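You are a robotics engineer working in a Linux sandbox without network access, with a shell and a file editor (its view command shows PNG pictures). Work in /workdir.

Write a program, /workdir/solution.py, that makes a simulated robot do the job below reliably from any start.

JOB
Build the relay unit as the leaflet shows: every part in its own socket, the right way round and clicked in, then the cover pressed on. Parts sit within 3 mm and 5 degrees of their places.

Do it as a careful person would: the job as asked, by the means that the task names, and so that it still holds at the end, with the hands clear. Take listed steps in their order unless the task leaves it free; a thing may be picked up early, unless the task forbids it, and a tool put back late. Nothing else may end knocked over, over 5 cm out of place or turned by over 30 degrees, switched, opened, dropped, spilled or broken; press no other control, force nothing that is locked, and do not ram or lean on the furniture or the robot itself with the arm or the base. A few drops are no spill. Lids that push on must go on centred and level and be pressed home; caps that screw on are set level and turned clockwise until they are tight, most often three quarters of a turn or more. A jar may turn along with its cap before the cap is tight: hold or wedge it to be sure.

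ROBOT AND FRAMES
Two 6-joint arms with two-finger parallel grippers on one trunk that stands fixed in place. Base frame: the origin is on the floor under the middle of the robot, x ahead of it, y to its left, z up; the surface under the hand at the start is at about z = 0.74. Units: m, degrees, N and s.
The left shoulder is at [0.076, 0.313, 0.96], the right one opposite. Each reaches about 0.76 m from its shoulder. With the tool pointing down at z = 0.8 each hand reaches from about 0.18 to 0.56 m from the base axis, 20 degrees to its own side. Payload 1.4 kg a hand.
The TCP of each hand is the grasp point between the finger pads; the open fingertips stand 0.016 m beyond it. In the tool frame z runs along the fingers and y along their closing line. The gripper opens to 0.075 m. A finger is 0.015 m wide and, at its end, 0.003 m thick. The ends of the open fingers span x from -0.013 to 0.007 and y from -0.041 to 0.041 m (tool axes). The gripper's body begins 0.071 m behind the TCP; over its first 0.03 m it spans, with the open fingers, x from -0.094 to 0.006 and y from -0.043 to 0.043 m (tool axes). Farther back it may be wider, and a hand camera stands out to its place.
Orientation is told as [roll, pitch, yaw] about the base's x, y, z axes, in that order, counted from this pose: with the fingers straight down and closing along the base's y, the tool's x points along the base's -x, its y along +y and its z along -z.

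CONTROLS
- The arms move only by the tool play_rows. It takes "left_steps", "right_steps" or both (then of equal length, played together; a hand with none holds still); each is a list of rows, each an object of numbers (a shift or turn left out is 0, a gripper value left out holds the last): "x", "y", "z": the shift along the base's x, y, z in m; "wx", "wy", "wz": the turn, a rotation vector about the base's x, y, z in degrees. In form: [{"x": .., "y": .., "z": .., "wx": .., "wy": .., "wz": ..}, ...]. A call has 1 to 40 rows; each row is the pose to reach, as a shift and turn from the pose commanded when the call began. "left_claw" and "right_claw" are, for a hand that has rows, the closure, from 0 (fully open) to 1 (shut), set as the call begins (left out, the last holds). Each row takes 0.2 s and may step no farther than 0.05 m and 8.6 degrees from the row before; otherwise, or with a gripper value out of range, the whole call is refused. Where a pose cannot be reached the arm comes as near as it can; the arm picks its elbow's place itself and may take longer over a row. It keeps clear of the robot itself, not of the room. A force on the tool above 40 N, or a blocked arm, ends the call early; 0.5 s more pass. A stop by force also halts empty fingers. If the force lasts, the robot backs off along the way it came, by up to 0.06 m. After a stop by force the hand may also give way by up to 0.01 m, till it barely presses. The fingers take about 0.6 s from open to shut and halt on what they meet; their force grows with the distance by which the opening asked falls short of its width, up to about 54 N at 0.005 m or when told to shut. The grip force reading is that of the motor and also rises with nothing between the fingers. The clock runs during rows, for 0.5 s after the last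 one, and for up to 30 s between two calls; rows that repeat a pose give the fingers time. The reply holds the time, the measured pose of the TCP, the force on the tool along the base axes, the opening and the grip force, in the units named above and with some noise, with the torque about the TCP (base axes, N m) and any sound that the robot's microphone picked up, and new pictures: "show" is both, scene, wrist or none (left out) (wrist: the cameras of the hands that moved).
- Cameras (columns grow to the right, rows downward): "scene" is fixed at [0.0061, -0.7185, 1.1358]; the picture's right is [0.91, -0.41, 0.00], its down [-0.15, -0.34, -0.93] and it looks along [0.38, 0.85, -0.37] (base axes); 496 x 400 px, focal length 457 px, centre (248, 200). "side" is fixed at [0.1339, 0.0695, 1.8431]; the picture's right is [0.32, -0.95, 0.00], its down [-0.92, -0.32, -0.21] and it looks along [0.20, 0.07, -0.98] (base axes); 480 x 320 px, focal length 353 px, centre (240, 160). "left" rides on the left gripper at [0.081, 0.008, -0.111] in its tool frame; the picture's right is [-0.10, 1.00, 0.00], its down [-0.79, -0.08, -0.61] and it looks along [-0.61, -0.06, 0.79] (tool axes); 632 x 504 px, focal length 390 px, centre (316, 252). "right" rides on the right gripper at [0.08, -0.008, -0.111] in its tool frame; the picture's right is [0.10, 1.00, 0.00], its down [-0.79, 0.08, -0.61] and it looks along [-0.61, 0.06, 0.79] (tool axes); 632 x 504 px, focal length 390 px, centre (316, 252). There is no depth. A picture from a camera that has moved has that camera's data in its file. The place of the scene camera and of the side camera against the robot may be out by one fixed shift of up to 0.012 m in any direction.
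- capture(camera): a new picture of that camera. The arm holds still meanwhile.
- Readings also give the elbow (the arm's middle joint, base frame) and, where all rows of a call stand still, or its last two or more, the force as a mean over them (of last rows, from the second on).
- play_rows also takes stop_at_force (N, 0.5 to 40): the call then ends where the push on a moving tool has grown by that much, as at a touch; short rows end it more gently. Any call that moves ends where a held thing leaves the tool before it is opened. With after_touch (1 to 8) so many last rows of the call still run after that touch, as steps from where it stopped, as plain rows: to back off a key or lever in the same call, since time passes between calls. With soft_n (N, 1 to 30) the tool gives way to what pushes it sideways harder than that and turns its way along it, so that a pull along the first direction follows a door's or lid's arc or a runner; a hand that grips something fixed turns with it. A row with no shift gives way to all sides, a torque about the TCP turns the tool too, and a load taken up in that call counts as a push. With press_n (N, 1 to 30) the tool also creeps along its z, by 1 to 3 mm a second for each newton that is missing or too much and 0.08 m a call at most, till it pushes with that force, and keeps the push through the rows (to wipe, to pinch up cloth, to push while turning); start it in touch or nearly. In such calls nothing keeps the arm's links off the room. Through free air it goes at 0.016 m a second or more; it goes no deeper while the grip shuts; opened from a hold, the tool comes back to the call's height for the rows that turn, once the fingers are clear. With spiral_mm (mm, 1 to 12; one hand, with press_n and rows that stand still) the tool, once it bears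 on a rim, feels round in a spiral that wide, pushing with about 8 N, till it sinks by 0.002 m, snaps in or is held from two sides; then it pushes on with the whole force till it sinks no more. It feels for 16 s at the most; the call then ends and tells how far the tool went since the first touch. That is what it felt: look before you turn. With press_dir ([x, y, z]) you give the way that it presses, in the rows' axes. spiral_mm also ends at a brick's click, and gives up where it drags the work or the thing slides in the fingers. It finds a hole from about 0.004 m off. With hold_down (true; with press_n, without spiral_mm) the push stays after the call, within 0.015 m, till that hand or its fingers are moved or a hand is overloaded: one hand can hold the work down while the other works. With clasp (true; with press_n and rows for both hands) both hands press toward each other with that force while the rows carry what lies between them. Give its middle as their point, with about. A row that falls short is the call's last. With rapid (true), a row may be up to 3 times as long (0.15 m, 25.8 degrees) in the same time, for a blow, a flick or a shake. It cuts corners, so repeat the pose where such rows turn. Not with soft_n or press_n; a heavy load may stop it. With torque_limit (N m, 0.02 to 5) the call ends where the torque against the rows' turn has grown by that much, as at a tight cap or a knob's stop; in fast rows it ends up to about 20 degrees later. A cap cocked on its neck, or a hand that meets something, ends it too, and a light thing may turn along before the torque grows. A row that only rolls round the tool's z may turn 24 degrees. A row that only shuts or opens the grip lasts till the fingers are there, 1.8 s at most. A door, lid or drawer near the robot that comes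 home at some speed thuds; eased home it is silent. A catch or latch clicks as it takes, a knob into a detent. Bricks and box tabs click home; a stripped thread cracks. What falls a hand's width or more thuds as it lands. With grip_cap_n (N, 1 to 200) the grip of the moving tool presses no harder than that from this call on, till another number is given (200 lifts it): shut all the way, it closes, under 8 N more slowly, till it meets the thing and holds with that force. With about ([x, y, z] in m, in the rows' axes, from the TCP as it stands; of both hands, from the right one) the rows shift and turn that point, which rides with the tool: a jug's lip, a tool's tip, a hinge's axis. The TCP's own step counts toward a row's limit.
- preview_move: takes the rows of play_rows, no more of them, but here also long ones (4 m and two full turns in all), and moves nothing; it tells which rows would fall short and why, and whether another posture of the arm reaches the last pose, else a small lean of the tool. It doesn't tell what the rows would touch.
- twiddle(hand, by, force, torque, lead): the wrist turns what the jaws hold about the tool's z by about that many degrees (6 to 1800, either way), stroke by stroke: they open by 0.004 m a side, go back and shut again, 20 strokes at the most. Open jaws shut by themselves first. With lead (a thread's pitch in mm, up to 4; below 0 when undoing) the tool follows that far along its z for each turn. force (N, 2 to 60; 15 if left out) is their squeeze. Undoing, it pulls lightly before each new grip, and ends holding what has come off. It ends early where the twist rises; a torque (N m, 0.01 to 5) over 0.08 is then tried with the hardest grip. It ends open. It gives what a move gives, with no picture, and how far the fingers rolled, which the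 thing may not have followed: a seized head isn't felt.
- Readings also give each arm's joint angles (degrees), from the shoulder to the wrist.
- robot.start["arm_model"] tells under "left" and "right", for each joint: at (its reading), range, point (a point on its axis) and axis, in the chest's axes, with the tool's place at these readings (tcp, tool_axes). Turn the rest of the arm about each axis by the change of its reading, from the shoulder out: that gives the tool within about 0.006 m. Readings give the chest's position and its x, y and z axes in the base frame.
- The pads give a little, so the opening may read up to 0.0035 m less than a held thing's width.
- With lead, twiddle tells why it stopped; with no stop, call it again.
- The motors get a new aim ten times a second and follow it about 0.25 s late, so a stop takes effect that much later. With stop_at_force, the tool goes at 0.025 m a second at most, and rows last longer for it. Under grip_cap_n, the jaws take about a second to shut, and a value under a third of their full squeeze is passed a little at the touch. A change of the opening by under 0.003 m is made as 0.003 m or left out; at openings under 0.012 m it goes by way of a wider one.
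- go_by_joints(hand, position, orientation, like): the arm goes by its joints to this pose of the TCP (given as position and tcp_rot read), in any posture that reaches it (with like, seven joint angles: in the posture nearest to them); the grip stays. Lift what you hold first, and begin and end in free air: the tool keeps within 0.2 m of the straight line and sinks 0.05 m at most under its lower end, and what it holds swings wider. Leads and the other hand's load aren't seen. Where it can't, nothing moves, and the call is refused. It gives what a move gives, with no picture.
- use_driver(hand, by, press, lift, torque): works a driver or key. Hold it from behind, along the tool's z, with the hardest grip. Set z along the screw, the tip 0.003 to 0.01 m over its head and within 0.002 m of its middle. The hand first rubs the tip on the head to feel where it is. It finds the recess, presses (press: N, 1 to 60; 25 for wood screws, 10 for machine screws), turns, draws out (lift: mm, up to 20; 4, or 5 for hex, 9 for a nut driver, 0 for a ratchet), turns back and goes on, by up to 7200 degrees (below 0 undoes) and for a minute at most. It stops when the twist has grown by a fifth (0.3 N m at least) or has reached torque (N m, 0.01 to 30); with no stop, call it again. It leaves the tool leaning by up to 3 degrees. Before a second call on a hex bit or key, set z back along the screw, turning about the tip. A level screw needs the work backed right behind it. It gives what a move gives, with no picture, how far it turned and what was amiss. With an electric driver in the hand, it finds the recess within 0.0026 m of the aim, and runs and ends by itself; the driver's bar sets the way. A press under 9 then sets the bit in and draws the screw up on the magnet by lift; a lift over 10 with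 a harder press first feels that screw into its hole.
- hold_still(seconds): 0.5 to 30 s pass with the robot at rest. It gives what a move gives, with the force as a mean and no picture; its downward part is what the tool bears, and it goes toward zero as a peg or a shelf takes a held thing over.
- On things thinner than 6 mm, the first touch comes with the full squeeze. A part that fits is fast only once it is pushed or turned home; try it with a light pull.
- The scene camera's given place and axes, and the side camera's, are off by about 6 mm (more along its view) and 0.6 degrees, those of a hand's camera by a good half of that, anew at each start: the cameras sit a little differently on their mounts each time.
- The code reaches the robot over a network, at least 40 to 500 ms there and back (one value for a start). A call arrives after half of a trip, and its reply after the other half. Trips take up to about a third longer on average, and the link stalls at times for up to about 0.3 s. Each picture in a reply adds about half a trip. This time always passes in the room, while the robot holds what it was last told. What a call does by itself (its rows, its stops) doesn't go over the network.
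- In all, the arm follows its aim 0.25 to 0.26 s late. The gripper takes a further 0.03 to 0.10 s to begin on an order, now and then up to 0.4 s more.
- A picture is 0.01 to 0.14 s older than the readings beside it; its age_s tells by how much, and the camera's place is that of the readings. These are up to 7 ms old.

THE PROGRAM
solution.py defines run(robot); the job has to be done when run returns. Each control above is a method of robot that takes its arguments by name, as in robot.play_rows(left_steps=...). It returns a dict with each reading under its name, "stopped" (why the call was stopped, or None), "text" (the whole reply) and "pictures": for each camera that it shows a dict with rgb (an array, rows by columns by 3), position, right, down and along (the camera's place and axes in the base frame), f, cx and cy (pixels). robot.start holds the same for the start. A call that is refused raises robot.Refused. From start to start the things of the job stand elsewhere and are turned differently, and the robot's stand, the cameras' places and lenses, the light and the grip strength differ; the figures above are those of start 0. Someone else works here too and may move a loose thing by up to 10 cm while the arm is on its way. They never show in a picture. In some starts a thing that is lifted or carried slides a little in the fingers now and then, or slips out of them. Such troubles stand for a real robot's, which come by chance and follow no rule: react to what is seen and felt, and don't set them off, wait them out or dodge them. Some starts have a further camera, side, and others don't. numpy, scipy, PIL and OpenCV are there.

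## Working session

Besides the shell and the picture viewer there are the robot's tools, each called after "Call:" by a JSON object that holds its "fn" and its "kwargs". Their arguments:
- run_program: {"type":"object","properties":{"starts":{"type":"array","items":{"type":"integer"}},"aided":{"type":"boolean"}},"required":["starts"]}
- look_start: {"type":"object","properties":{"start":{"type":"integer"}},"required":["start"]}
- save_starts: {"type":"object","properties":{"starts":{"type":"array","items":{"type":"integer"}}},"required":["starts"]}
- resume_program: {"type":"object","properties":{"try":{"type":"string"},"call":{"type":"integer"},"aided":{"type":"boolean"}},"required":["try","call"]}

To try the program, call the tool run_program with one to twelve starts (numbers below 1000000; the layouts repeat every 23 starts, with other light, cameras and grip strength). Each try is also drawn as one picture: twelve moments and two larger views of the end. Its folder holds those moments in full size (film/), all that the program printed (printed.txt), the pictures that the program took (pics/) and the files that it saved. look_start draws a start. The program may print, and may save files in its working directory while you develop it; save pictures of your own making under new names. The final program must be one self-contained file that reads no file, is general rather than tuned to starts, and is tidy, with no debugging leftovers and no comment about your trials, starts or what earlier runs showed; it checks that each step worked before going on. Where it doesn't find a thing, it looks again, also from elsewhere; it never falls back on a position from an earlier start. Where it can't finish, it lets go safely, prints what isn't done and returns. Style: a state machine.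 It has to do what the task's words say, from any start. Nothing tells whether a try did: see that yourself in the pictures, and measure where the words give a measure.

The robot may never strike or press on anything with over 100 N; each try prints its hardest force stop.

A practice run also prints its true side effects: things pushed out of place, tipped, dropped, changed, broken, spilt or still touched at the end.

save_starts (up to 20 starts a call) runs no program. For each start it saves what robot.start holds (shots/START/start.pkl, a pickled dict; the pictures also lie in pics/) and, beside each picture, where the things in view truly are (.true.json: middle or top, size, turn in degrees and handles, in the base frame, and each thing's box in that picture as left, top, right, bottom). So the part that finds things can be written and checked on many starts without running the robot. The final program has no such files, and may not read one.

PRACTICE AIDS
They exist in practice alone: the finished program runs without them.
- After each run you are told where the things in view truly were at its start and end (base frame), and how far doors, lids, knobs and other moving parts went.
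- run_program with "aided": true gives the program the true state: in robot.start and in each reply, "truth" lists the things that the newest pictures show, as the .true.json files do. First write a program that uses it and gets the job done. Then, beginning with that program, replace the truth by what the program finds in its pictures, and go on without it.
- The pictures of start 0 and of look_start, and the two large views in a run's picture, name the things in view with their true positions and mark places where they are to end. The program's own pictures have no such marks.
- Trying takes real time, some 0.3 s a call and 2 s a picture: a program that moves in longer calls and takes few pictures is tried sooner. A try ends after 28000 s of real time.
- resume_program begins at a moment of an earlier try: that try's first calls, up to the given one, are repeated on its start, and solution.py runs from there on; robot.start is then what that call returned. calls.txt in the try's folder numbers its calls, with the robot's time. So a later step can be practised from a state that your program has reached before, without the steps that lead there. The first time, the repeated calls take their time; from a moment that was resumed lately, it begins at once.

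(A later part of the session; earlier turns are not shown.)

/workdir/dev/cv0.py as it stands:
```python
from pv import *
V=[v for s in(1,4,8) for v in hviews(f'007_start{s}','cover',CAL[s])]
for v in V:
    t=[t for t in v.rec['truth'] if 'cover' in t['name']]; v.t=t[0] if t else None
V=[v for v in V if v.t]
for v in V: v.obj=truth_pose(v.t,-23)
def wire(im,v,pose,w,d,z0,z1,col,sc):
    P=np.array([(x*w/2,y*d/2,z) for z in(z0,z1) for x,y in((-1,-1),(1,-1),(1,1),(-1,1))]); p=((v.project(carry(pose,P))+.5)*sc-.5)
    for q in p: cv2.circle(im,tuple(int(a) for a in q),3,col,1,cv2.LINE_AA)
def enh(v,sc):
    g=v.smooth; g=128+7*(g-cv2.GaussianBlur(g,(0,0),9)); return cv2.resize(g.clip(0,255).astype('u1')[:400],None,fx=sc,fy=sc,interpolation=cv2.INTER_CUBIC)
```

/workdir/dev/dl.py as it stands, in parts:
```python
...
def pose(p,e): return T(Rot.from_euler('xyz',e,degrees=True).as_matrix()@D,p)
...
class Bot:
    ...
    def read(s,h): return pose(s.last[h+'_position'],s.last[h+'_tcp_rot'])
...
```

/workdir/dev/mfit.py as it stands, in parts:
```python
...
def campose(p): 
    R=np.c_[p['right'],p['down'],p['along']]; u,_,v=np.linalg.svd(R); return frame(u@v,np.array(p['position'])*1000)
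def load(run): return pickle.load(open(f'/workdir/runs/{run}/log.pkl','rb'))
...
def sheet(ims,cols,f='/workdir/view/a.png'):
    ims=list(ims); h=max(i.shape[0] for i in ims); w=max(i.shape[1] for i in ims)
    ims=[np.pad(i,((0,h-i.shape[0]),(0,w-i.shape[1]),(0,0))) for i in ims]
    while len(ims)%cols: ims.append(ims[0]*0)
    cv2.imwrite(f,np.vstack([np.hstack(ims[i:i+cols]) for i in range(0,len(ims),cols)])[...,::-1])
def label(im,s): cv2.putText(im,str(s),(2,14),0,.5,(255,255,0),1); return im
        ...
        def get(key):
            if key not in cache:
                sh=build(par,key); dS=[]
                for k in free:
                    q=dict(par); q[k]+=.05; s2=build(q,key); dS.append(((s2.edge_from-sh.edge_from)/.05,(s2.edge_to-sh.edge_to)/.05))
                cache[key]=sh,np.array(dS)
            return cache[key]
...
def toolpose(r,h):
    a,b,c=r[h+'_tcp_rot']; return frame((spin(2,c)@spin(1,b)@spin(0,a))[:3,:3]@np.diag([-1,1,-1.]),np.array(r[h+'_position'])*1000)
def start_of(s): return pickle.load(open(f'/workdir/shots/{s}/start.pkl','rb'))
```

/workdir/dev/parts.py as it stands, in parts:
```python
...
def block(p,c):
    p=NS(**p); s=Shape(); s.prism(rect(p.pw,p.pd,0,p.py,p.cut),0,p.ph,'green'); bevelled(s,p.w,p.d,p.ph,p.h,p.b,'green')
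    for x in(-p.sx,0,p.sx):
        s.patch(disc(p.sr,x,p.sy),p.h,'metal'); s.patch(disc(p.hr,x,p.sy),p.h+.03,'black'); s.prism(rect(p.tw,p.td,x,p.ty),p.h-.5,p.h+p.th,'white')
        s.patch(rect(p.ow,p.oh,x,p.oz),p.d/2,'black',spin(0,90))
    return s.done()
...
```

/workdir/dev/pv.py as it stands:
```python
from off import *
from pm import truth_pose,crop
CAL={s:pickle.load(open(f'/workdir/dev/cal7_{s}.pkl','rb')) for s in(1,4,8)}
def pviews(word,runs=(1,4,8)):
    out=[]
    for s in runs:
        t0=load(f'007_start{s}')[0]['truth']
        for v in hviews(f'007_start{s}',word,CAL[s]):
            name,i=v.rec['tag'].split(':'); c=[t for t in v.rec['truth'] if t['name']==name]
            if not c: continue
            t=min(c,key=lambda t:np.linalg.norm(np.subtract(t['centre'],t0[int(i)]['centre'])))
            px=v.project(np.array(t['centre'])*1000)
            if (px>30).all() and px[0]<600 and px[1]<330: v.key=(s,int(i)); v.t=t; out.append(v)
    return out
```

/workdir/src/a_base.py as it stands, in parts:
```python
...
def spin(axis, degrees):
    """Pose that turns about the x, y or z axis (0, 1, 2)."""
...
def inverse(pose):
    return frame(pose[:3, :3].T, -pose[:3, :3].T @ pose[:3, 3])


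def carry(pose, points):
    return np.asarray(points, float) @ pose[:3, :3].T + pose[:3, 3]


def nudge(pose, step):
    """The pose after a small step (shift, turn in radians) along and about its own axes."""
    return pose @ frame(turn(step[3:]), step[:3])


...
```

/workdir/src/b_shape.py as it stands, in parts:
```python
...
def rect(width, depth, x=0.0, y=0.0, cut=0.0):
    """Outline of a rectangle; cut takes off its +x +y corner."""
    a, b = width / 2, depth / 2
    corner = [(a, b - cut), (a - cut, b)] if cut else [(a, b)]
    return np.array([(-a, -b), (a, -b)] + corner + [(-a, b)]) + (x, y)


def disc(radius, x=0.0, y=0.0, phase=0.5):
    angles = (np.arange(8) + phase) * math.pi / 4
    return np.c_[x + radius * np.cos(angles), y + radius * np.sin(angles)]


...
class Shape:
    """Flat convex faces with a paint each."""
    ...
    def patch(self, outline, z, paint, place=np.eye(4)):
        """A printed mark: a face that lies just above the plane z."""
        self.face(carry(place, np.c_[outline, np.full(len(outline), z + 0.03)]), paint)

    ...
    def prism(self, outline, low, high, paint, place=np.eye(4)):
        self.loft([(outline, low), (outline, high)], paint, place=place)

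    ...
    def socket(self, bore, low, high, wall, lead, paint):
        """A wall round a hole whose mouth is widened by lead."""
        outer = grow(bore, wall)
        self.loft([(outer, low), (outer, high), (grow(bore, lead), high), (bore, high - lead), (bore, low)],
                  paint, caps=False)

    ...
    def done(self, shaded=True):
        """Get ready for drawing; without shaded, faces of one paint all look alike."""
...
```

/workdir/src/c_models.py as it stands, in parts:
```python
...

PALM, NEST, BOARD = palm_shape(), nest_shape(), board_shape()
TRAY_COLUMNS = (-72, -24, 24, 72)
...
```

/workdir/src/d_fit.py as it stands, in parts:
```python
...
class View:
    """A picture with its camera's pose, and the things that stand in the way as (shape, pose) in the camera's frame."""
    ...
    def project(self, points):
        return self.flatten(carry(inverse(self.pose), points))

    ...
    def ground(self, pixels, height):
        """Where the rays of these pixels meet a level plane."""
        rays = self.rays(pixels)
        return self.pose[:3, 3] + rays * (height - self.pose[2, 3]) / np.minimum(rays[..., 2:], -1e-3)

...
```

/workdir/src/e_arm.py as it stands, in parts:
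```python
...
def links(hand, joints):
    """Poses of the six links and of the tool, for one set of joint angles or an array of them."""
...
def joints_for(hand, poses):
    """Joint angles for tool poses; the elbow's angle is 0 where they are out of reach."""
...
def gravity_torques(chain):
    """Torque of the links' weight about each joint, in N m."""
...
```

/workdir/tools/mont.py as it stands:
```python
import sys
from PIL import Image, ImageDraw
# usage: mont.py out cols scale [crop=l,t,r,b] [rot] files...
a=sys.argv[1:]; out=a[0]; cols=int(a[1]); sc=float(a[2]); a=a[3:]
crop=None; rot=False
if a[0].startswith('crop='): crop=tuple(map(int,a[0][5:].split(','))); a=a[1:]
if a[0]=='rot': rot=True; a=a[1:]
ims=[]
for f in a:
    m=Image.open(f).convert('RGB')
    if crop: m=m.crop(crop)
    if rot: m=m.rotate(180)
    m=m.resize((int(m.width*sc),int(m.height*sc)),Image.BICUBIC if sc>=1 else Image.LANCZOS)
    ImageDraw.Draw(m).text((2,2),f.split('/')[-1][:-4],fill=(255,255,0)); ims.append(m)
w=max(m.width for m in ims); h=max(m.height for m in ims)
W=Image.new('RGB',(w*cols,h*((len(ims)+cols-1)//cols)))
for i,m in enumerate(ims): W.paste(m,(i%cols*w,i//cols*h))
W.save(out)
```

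View /workdir/view/a.png

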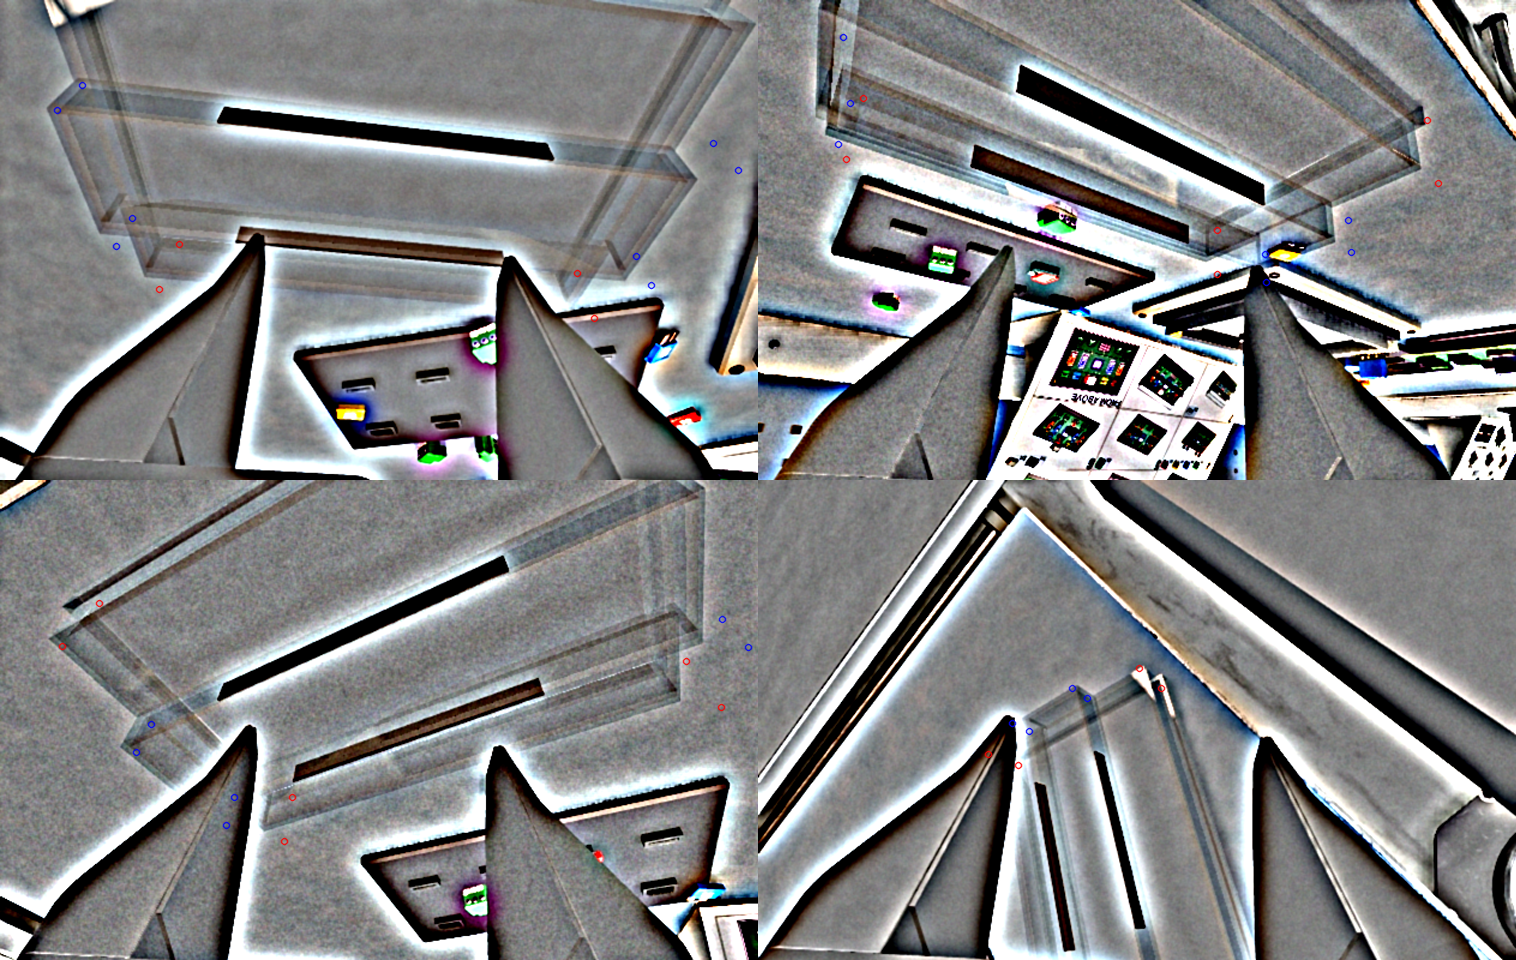

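```bash
cd /workdir/dev; cat > cv1.py <<'E'
from cv0 import *
from scipy.optimize import least_squares
# (kind, sx, sy) with sx=-1 picture left, sy=-1 near
obs={13:[('s0',-1,-1,222,204),('s1',-1,-1,219,220),('s0',1,-1,506,76),('s1',1,-1,508,92),('s0',-1,1,296,285),('s1',-1,1,294,301),('s0',1,1,541,199),('s1',1,1,544,214),
 ('b0',-1,-1,65,126),('b1',-1,-1,52,157),('r1',-1,-1,122,265),('b1',-1,1,264,350),('r1',1,1,703,161),('b1',1,1,680,217)],
 3:[('s0',-1,-1,223,107),('s1',-1,-1,218,122),('s0',1,-1,549,143),('s1',1,-1,554,160),('s0',-1,1,240,227),('s1',-1,1,236,242),('s0',1,1,501,251),('s1',1,1,504,266),
 ('r1',-1,-1,48,107),('r0',-1,-1,78,79),('r1',1,-1,696,179),('r0',1,-1,672,147),('r1',-1,1,103,231),('r1',1,1,625,279),('b1',-1,1,146,275),('b1',1,1,570,302),('b1',1,-1,753,22)],
 15:[('s0',-1,-1,1020-758,66),('s1',-1,-1,1018-758,91),('s0',1,-1,1263-758,185),('s1',1,-1,1264-758,204),('s0',-1,1,975-758,146),('s1',-1,1,972-758,166),('s0',1,1,1188-758,226),('s1',1,1,1189-758,242),('b0',1,-1,1423-758,107),('b1',1,-1,1419-758,167),('r1',1,-1,1334-758,240)]}
def pt(k,sx,sy,p):
    L,s,z0,z1,hb,rl,rw,W,D=p
    return {'s0':(sx*L/2,sy*s,z0),'s1':(sx*L/2,sy*s,z1),'b0':(sx*W/2,sy*D/2,0),'b1':(sx*W/2,sy*D/2,hb),'r0':(sx*rl/2,sy*rw/2,hb),'r1':(sx*rl/2,sy*rw/2,46)}[k]
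base={}
for i in obs:
    v=V[i]; o=v.obj
    if carry(inverse(o),v.pose[:3,3])[1]>0: o=o@spin(2,180)
    base[i]=o
def res(x):
    r=[]
    for n,i in enumerate(obs):
        P=nudge(base[i],x[9+6*n:15+6*n]*STEP_UNITS)
        for k,sx,sy,u,w in obs[i]: r+=list(V[i].project(carry(P,pt(k,-sx,sy,x[:9])))-((np.array([u,w])+.5)/1.2-.5))
    return np.r_[r,(x[7]-198)*10,(x[8]-128)*.3]
s=least_squares(res,np.r_[100,25,33,43,30,190,50,198,128,np.zeros(18)],loss='soft_l1'); print(s.x[:9],'\n',s.x[9:].reshape(3,6),'\n',s.fun.round(0))
E
python cv1.py
```

```text
[103.04  23.59  35.73  44.48  27.26 197.31  46.03 198.   124.79] 
 [[ 8.93 -2.57 -5.65 -0.3  -0.57 -1.18]
 [ 6.59  2.29 -5.54 -0.32 -0.29 -1.52]
 [ 6.7  -0.87 -5.3  -0.57 -0.36 -1.31]] 
 [ 1.  1. -1. -0. -1.  0.  1. -2.  0.  1. -0.  0. -1.  0.  1.  0. 16. -5. -1.  0. -0.  1.  0. -2. -0.  0.  0. -0.  1.  0. -0. -0. -2.  1. -0. -1.  1. -0. -0. -0.  1. -0.
  2.  0.  1.  0. -1.  0. -0. -1.  0.  0. -1.  0. -1. -1. -0. -3. -0.  5.  1.  0.  1.  0. -1.  0.  0. -0.  0.  0.  0. -1. -0. -0.  0. -0. -1. -0. -9.  1.  1. -1.  0.  0.
  0. -1.]
```

```bash
cd /workdir/dev; sed -i "s|'b0':(sx\*W/2,sy\*D/2,0)|'b0':(sx*99,sy*64,0)|; s|(x\[7\]-198)\*10,(x\[8\]-128)\*.3|(x[7]-192)*.3,(x[8]-122)*.3|" cv1.py; python cv1.py; python - <<'E'
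from cv0 import *
def enh2(v,box,sc):
    g=v.smooth; g=128+9*(g-cv2.GaussianBlur(g,(0,0),14)).mean(2); l,t,r,b=box; return np.dstack([cv2.resize(g.clip(0,255).astype('u1')[t:b,l:r],None,fx=sc,fy=sc,interpolation=cv2.INTER_CUBIC)]*3)
sheet([enh2(V[13],(20,40,220,240),3),enh2(V[15],(420,20,620,220),3)],2)
E
```

```text
[ 99.78  22.81  35.82  44.31  27.79 190.75  44.6  191.35 120.63] 
 [[ 7.34 -5.45 -1.26 -0.32 -0.56 -1.16]
 [ 6.83 -0.86 -1.12 -0.31 -0.29 -1.52]
 [ 8.95 -4.86 -2.07 -0.3  -0.27 -1.46]] 
 [  1.   1.  -1.  -0.  -1.   0.   1.  -2.   0.   1.  -0.   0.  -1.  -0.   1.  -0.   6. -10.  -1.   0.  -0.   1.   0.  -2.  -0.   1.  -0.  -0.   1.   0.  -0.  -0.  -1.
   1.  -0.  -1.   0.  -0.  -0.  -0.   1.  -0.   2.   0.   0.   1.  -1.   0.   0.  -1.   0.   0.  -1.   1.  -1.  -0.   0.  -2.  -0.   5.   0.   0.   1.   0.  -0.  -0.
   0.   0.  -0.   0.   0.  -0.  -0.  -0.   0.   0.  -1.   0.   0.  -2.  -0.  -1.  -0.   1.  -0.  -0.]
```

View /workdir/view/a.png

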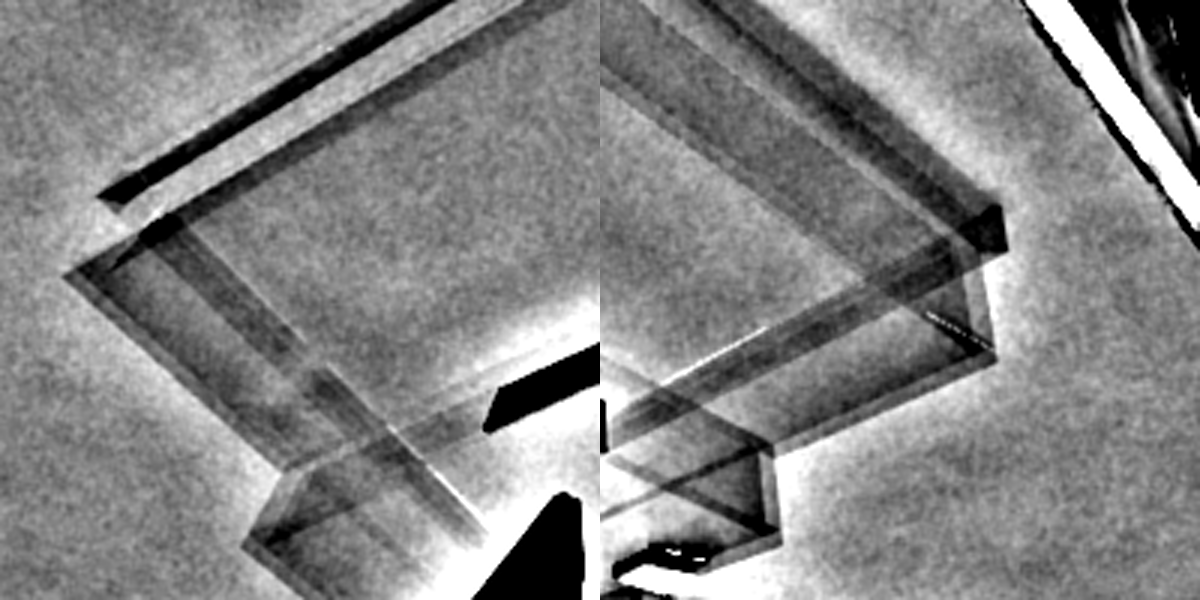

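```bash
cd /workdir
python - <<'E'
s=open('src/c_models.py').read()
s=s.replace('''PALM, NEST, BOARD =''','''def cover_shape():
    """The two dark grip strips, which are all that shows clearly of the cover; the origin is under its middle."""
    shape = Shape()
    shape.prism(rect(100, 0.5, 0, -22.6), 35.8, 44.3, "frame")
    shape.prism(rect(100, 0.5, 0, 22.6), 35.8, 44.3, "finger")
    return shape.done(shaded=False)


# A small part has its origin under the middle of its plug, and the board's axes when it is in its socket.
def relay_shape(colour):
    shape = Shape()
    shape.prism(rect(12.35, 28.35, cut=3.6), 0, 8.3, "black")
    shape.block(13, 29, 7.3, 30.4, 1.0, colour)
    shape.prism(rect(8.75, 6.85, 0, -9), 30.4, 31.75, "white")
    shape.patch(rect(4.8, 8.8, 0, 3), 30.4, "black")
    for side, y in itertools.product((-1, 1), (-8.95, 1.0, 7.95)):
        shape.patch(rect(6.3, 3.4, -side * 3.55, y), 6.18, "metal", spin(1, 90 * side))
    return shape.done()


def fuse_shape(colour):
    shape = Shape()
    shape.prism(rect(17.9, 3.9), 6.6, 17.2, colour)
    shape.prism(rect(19, 4.5), 17.2, 19, colour)
    for x in (-4.72, 4.72):
        shape.prism(rect(5.25, 0.4, x), 0, 6.6, "metal")
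    return shape.done()


def block_shape():
    shape = Shape()
    shape.prism(rect(15.25, 8.15, 0, 1.05, 2.5), 0, 6.4, "green")
    shape.block(16, 14, 6.4, 19, 0.55, "green")
    for x in (-5.1, 0, 5.1):
        shape.patch(disc(2.25, x, 2.65), 19, "metal")
        shape.patch(disc(0.9, x, 2.65), 19.03, "black")
        shape.patch(rect(4.4, 3.5, x, -4.55), 19, "white")
        shape.patch(rect(3.85, 5.2, x, 11.5), 7, "black", spin(0, 90))
    return shape.done()


def sink_shape():
    shape = Shape()
    shape.prism(rect(32, 20), 4, 7, "fin")
    for x in (-11.5, 11.5):
        shape.prism(disc(2.1, x), 0, 4, "fin")
    for i in range(-4, 5):
        shape.prism(rect(1.6, 20, 3.8 * i), 7, 20, "fin")
        shape.paints[-6] = "shade" if i > -4 else "fin"
        if i < 4:
            shape.paints[-4] = "shade"
            shape.patch(rect(2.2, 20, 3.8 * i + 1.9), 7, "shade")
    return shape.done()


def radio_shape():
    shape = Shape()
    shape.prism(rect(27.8, 3.9, 0, -7), 0, 5, "black")
    shape.prism(rect(15.85, 3.9, -4, 7), 0, 5, "black")
    shape.prism(rect(36, 22), 5, 6.9, "red")
    shape.prism(rect(24.5, 19.3, -3.8), 6.9, 14.4, "metal")
    for y in range(-8, 9, 4):
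        shape.patch(rect(6.3, 1.7, 13.55, y), 6.9, "gold")
    return shape.done()


PALM, NEST, BOARD =''')
open('src/c_models.py','w').write(s)
E
cd dev; python - <<'E'
from off import *
E=[]
for s in(1,4,8):
    for r in load(f'007_start{s}')[1:]:
        for h in r.get('pictures',{}):
            if h in SIDE:
                T=toolpose(r,h); C=r['cmd'][h].copy(); C[:3,3]*=1000; q=joints_for(h,T); qc=joints_for(h,C)
                E.append(np.r_[T[:3,3]-C[:3,3],q-qc,q[2],gravity_torques(links(h,q))])
E=np.array(E); print(len(E))
for lo,hi in((0,50),(50,70),(70,100),(100,180)):
    m=(E[:,9]>lo)&(E[:,9]<=hi); print(lo,hi,m.sum(),'mean',np.median(E[m,:9],0),'sd',1.48*np.median(np.abs(E[m,:9]-np.median(E[m,:9],0)),0))
E
python ../tools/mont.py ../view/a.png 2 1.4 ../start0/pics/000_side.png ../shots/1/pics/000_side.png
```

```text
364
0 50 85 mean [-0.15  0.01  1.13 -0.01 -0.35  0.29 -0.11  0.05  0.1 ] sd [0.99 1.11 1.73 0.12 0.67 1.07 0.62 0.23 0.16]
50 70 82 mean [-0.1   0.06  0.76 -0.   -0.15  0.34 -0.19 -0.05  0.06] sd [0.76 1.2  2.36 0.13 0.4  0.49 0.38 0.22 0.31]
70 100 90 mean [-0.37  0.31 -0.06  0.03 -0.01  0.11 -0.01 -0.03  0.06] sd [1.08 1.03 3.29 0.16 0.45 0.42 0.32 0.19 0.19]
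100 180 107 mean [-0.26 -0.07 -0.08 -0.02  0.02  0.    0.03 -0.    0.12] sd [0.95 0.97 1.39 0.23 0.41 0.41 0.31 0.28 0.28]
```

View /workdir/view/a.png

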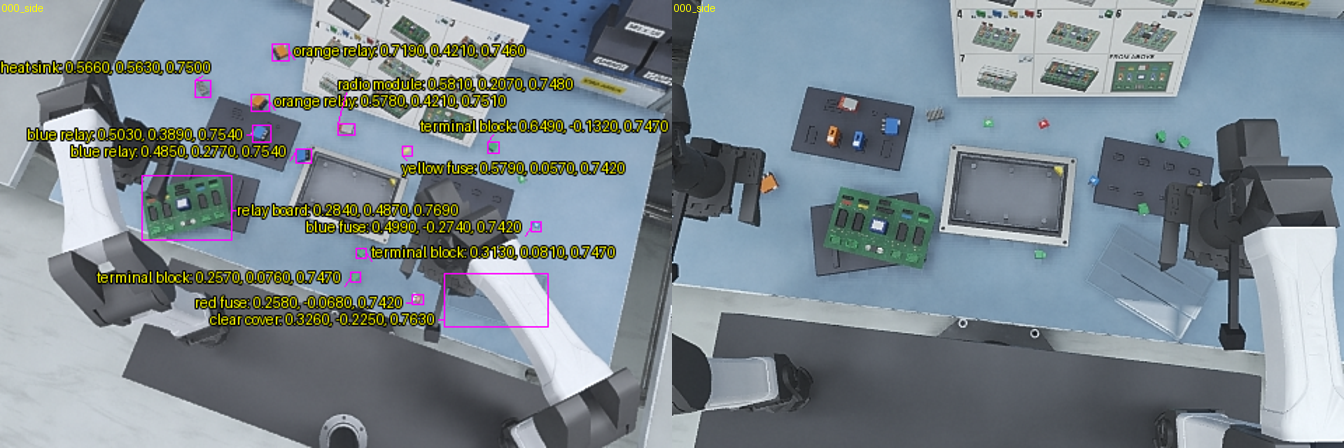

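```bash
cd /workdir/dev; python - <<'E'
from off import *
st=start_of(0); P=st['pictures']; sd=View(P['side'],campose(P['side'])); sc=View(P['scene'],campose(P['scene']))
for z in(860,880,893,910): print(z,sd.ground(np.array([(143,325),(400,420)])/1.4,z)[:,:2].round().tolist(), sc.ground(np.array([(280,364),(215,232)]),z)[:,:2].round().tolist())
st=start_of(1); P=st['pictures']; sd=View(P['side'],campose(P['side']))
print(sd.ground(np.array([(720-672,313),(1260-672,378)])/1.4,893))
L=load('008_start1'); ims=[]
for r in L:
    for h,p in r.get('pictures',{}).items():
        if h in SIDE: ims.append(label(p['rgb'].copy(),r['tag']+h))
print(len(ims)); L=load('005_start1'); im2=[label(p['rgb'].copy(),r['tag']+h) for r in L[1:] for h,p in r.get('pictures',{}).items() if h in SIDE]; print(len(im2))
sheet([cv2.resize(i,None,fx=.7,fy=.7,interpolation=cv2.INTER_AREA) for i in im2[1::max(1,len(im2)//6)][:6]],3)
E
```

```text
860 [[23.0, 428.0], [18.0, -98.0]] [[159.0, -447.0], [198.0, -182.0]]
880 [[25.0, 420.0], [21.0, -95.0]] [[148.0, -467.0], [184.0, -221.0]]
893 [[26.0, 416.0], [22.0, -93.0]] [[140.0, -479.0], [175.0, -246.0]]
910 [[28.0, 409.0], [24.0, -90.0]] [[131.0, -496.0], [163.0, -279.0]]
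[[ 158.57  426.56  893.  ]
 [ 151.48 -413.04  893.  ]]
16
63
```

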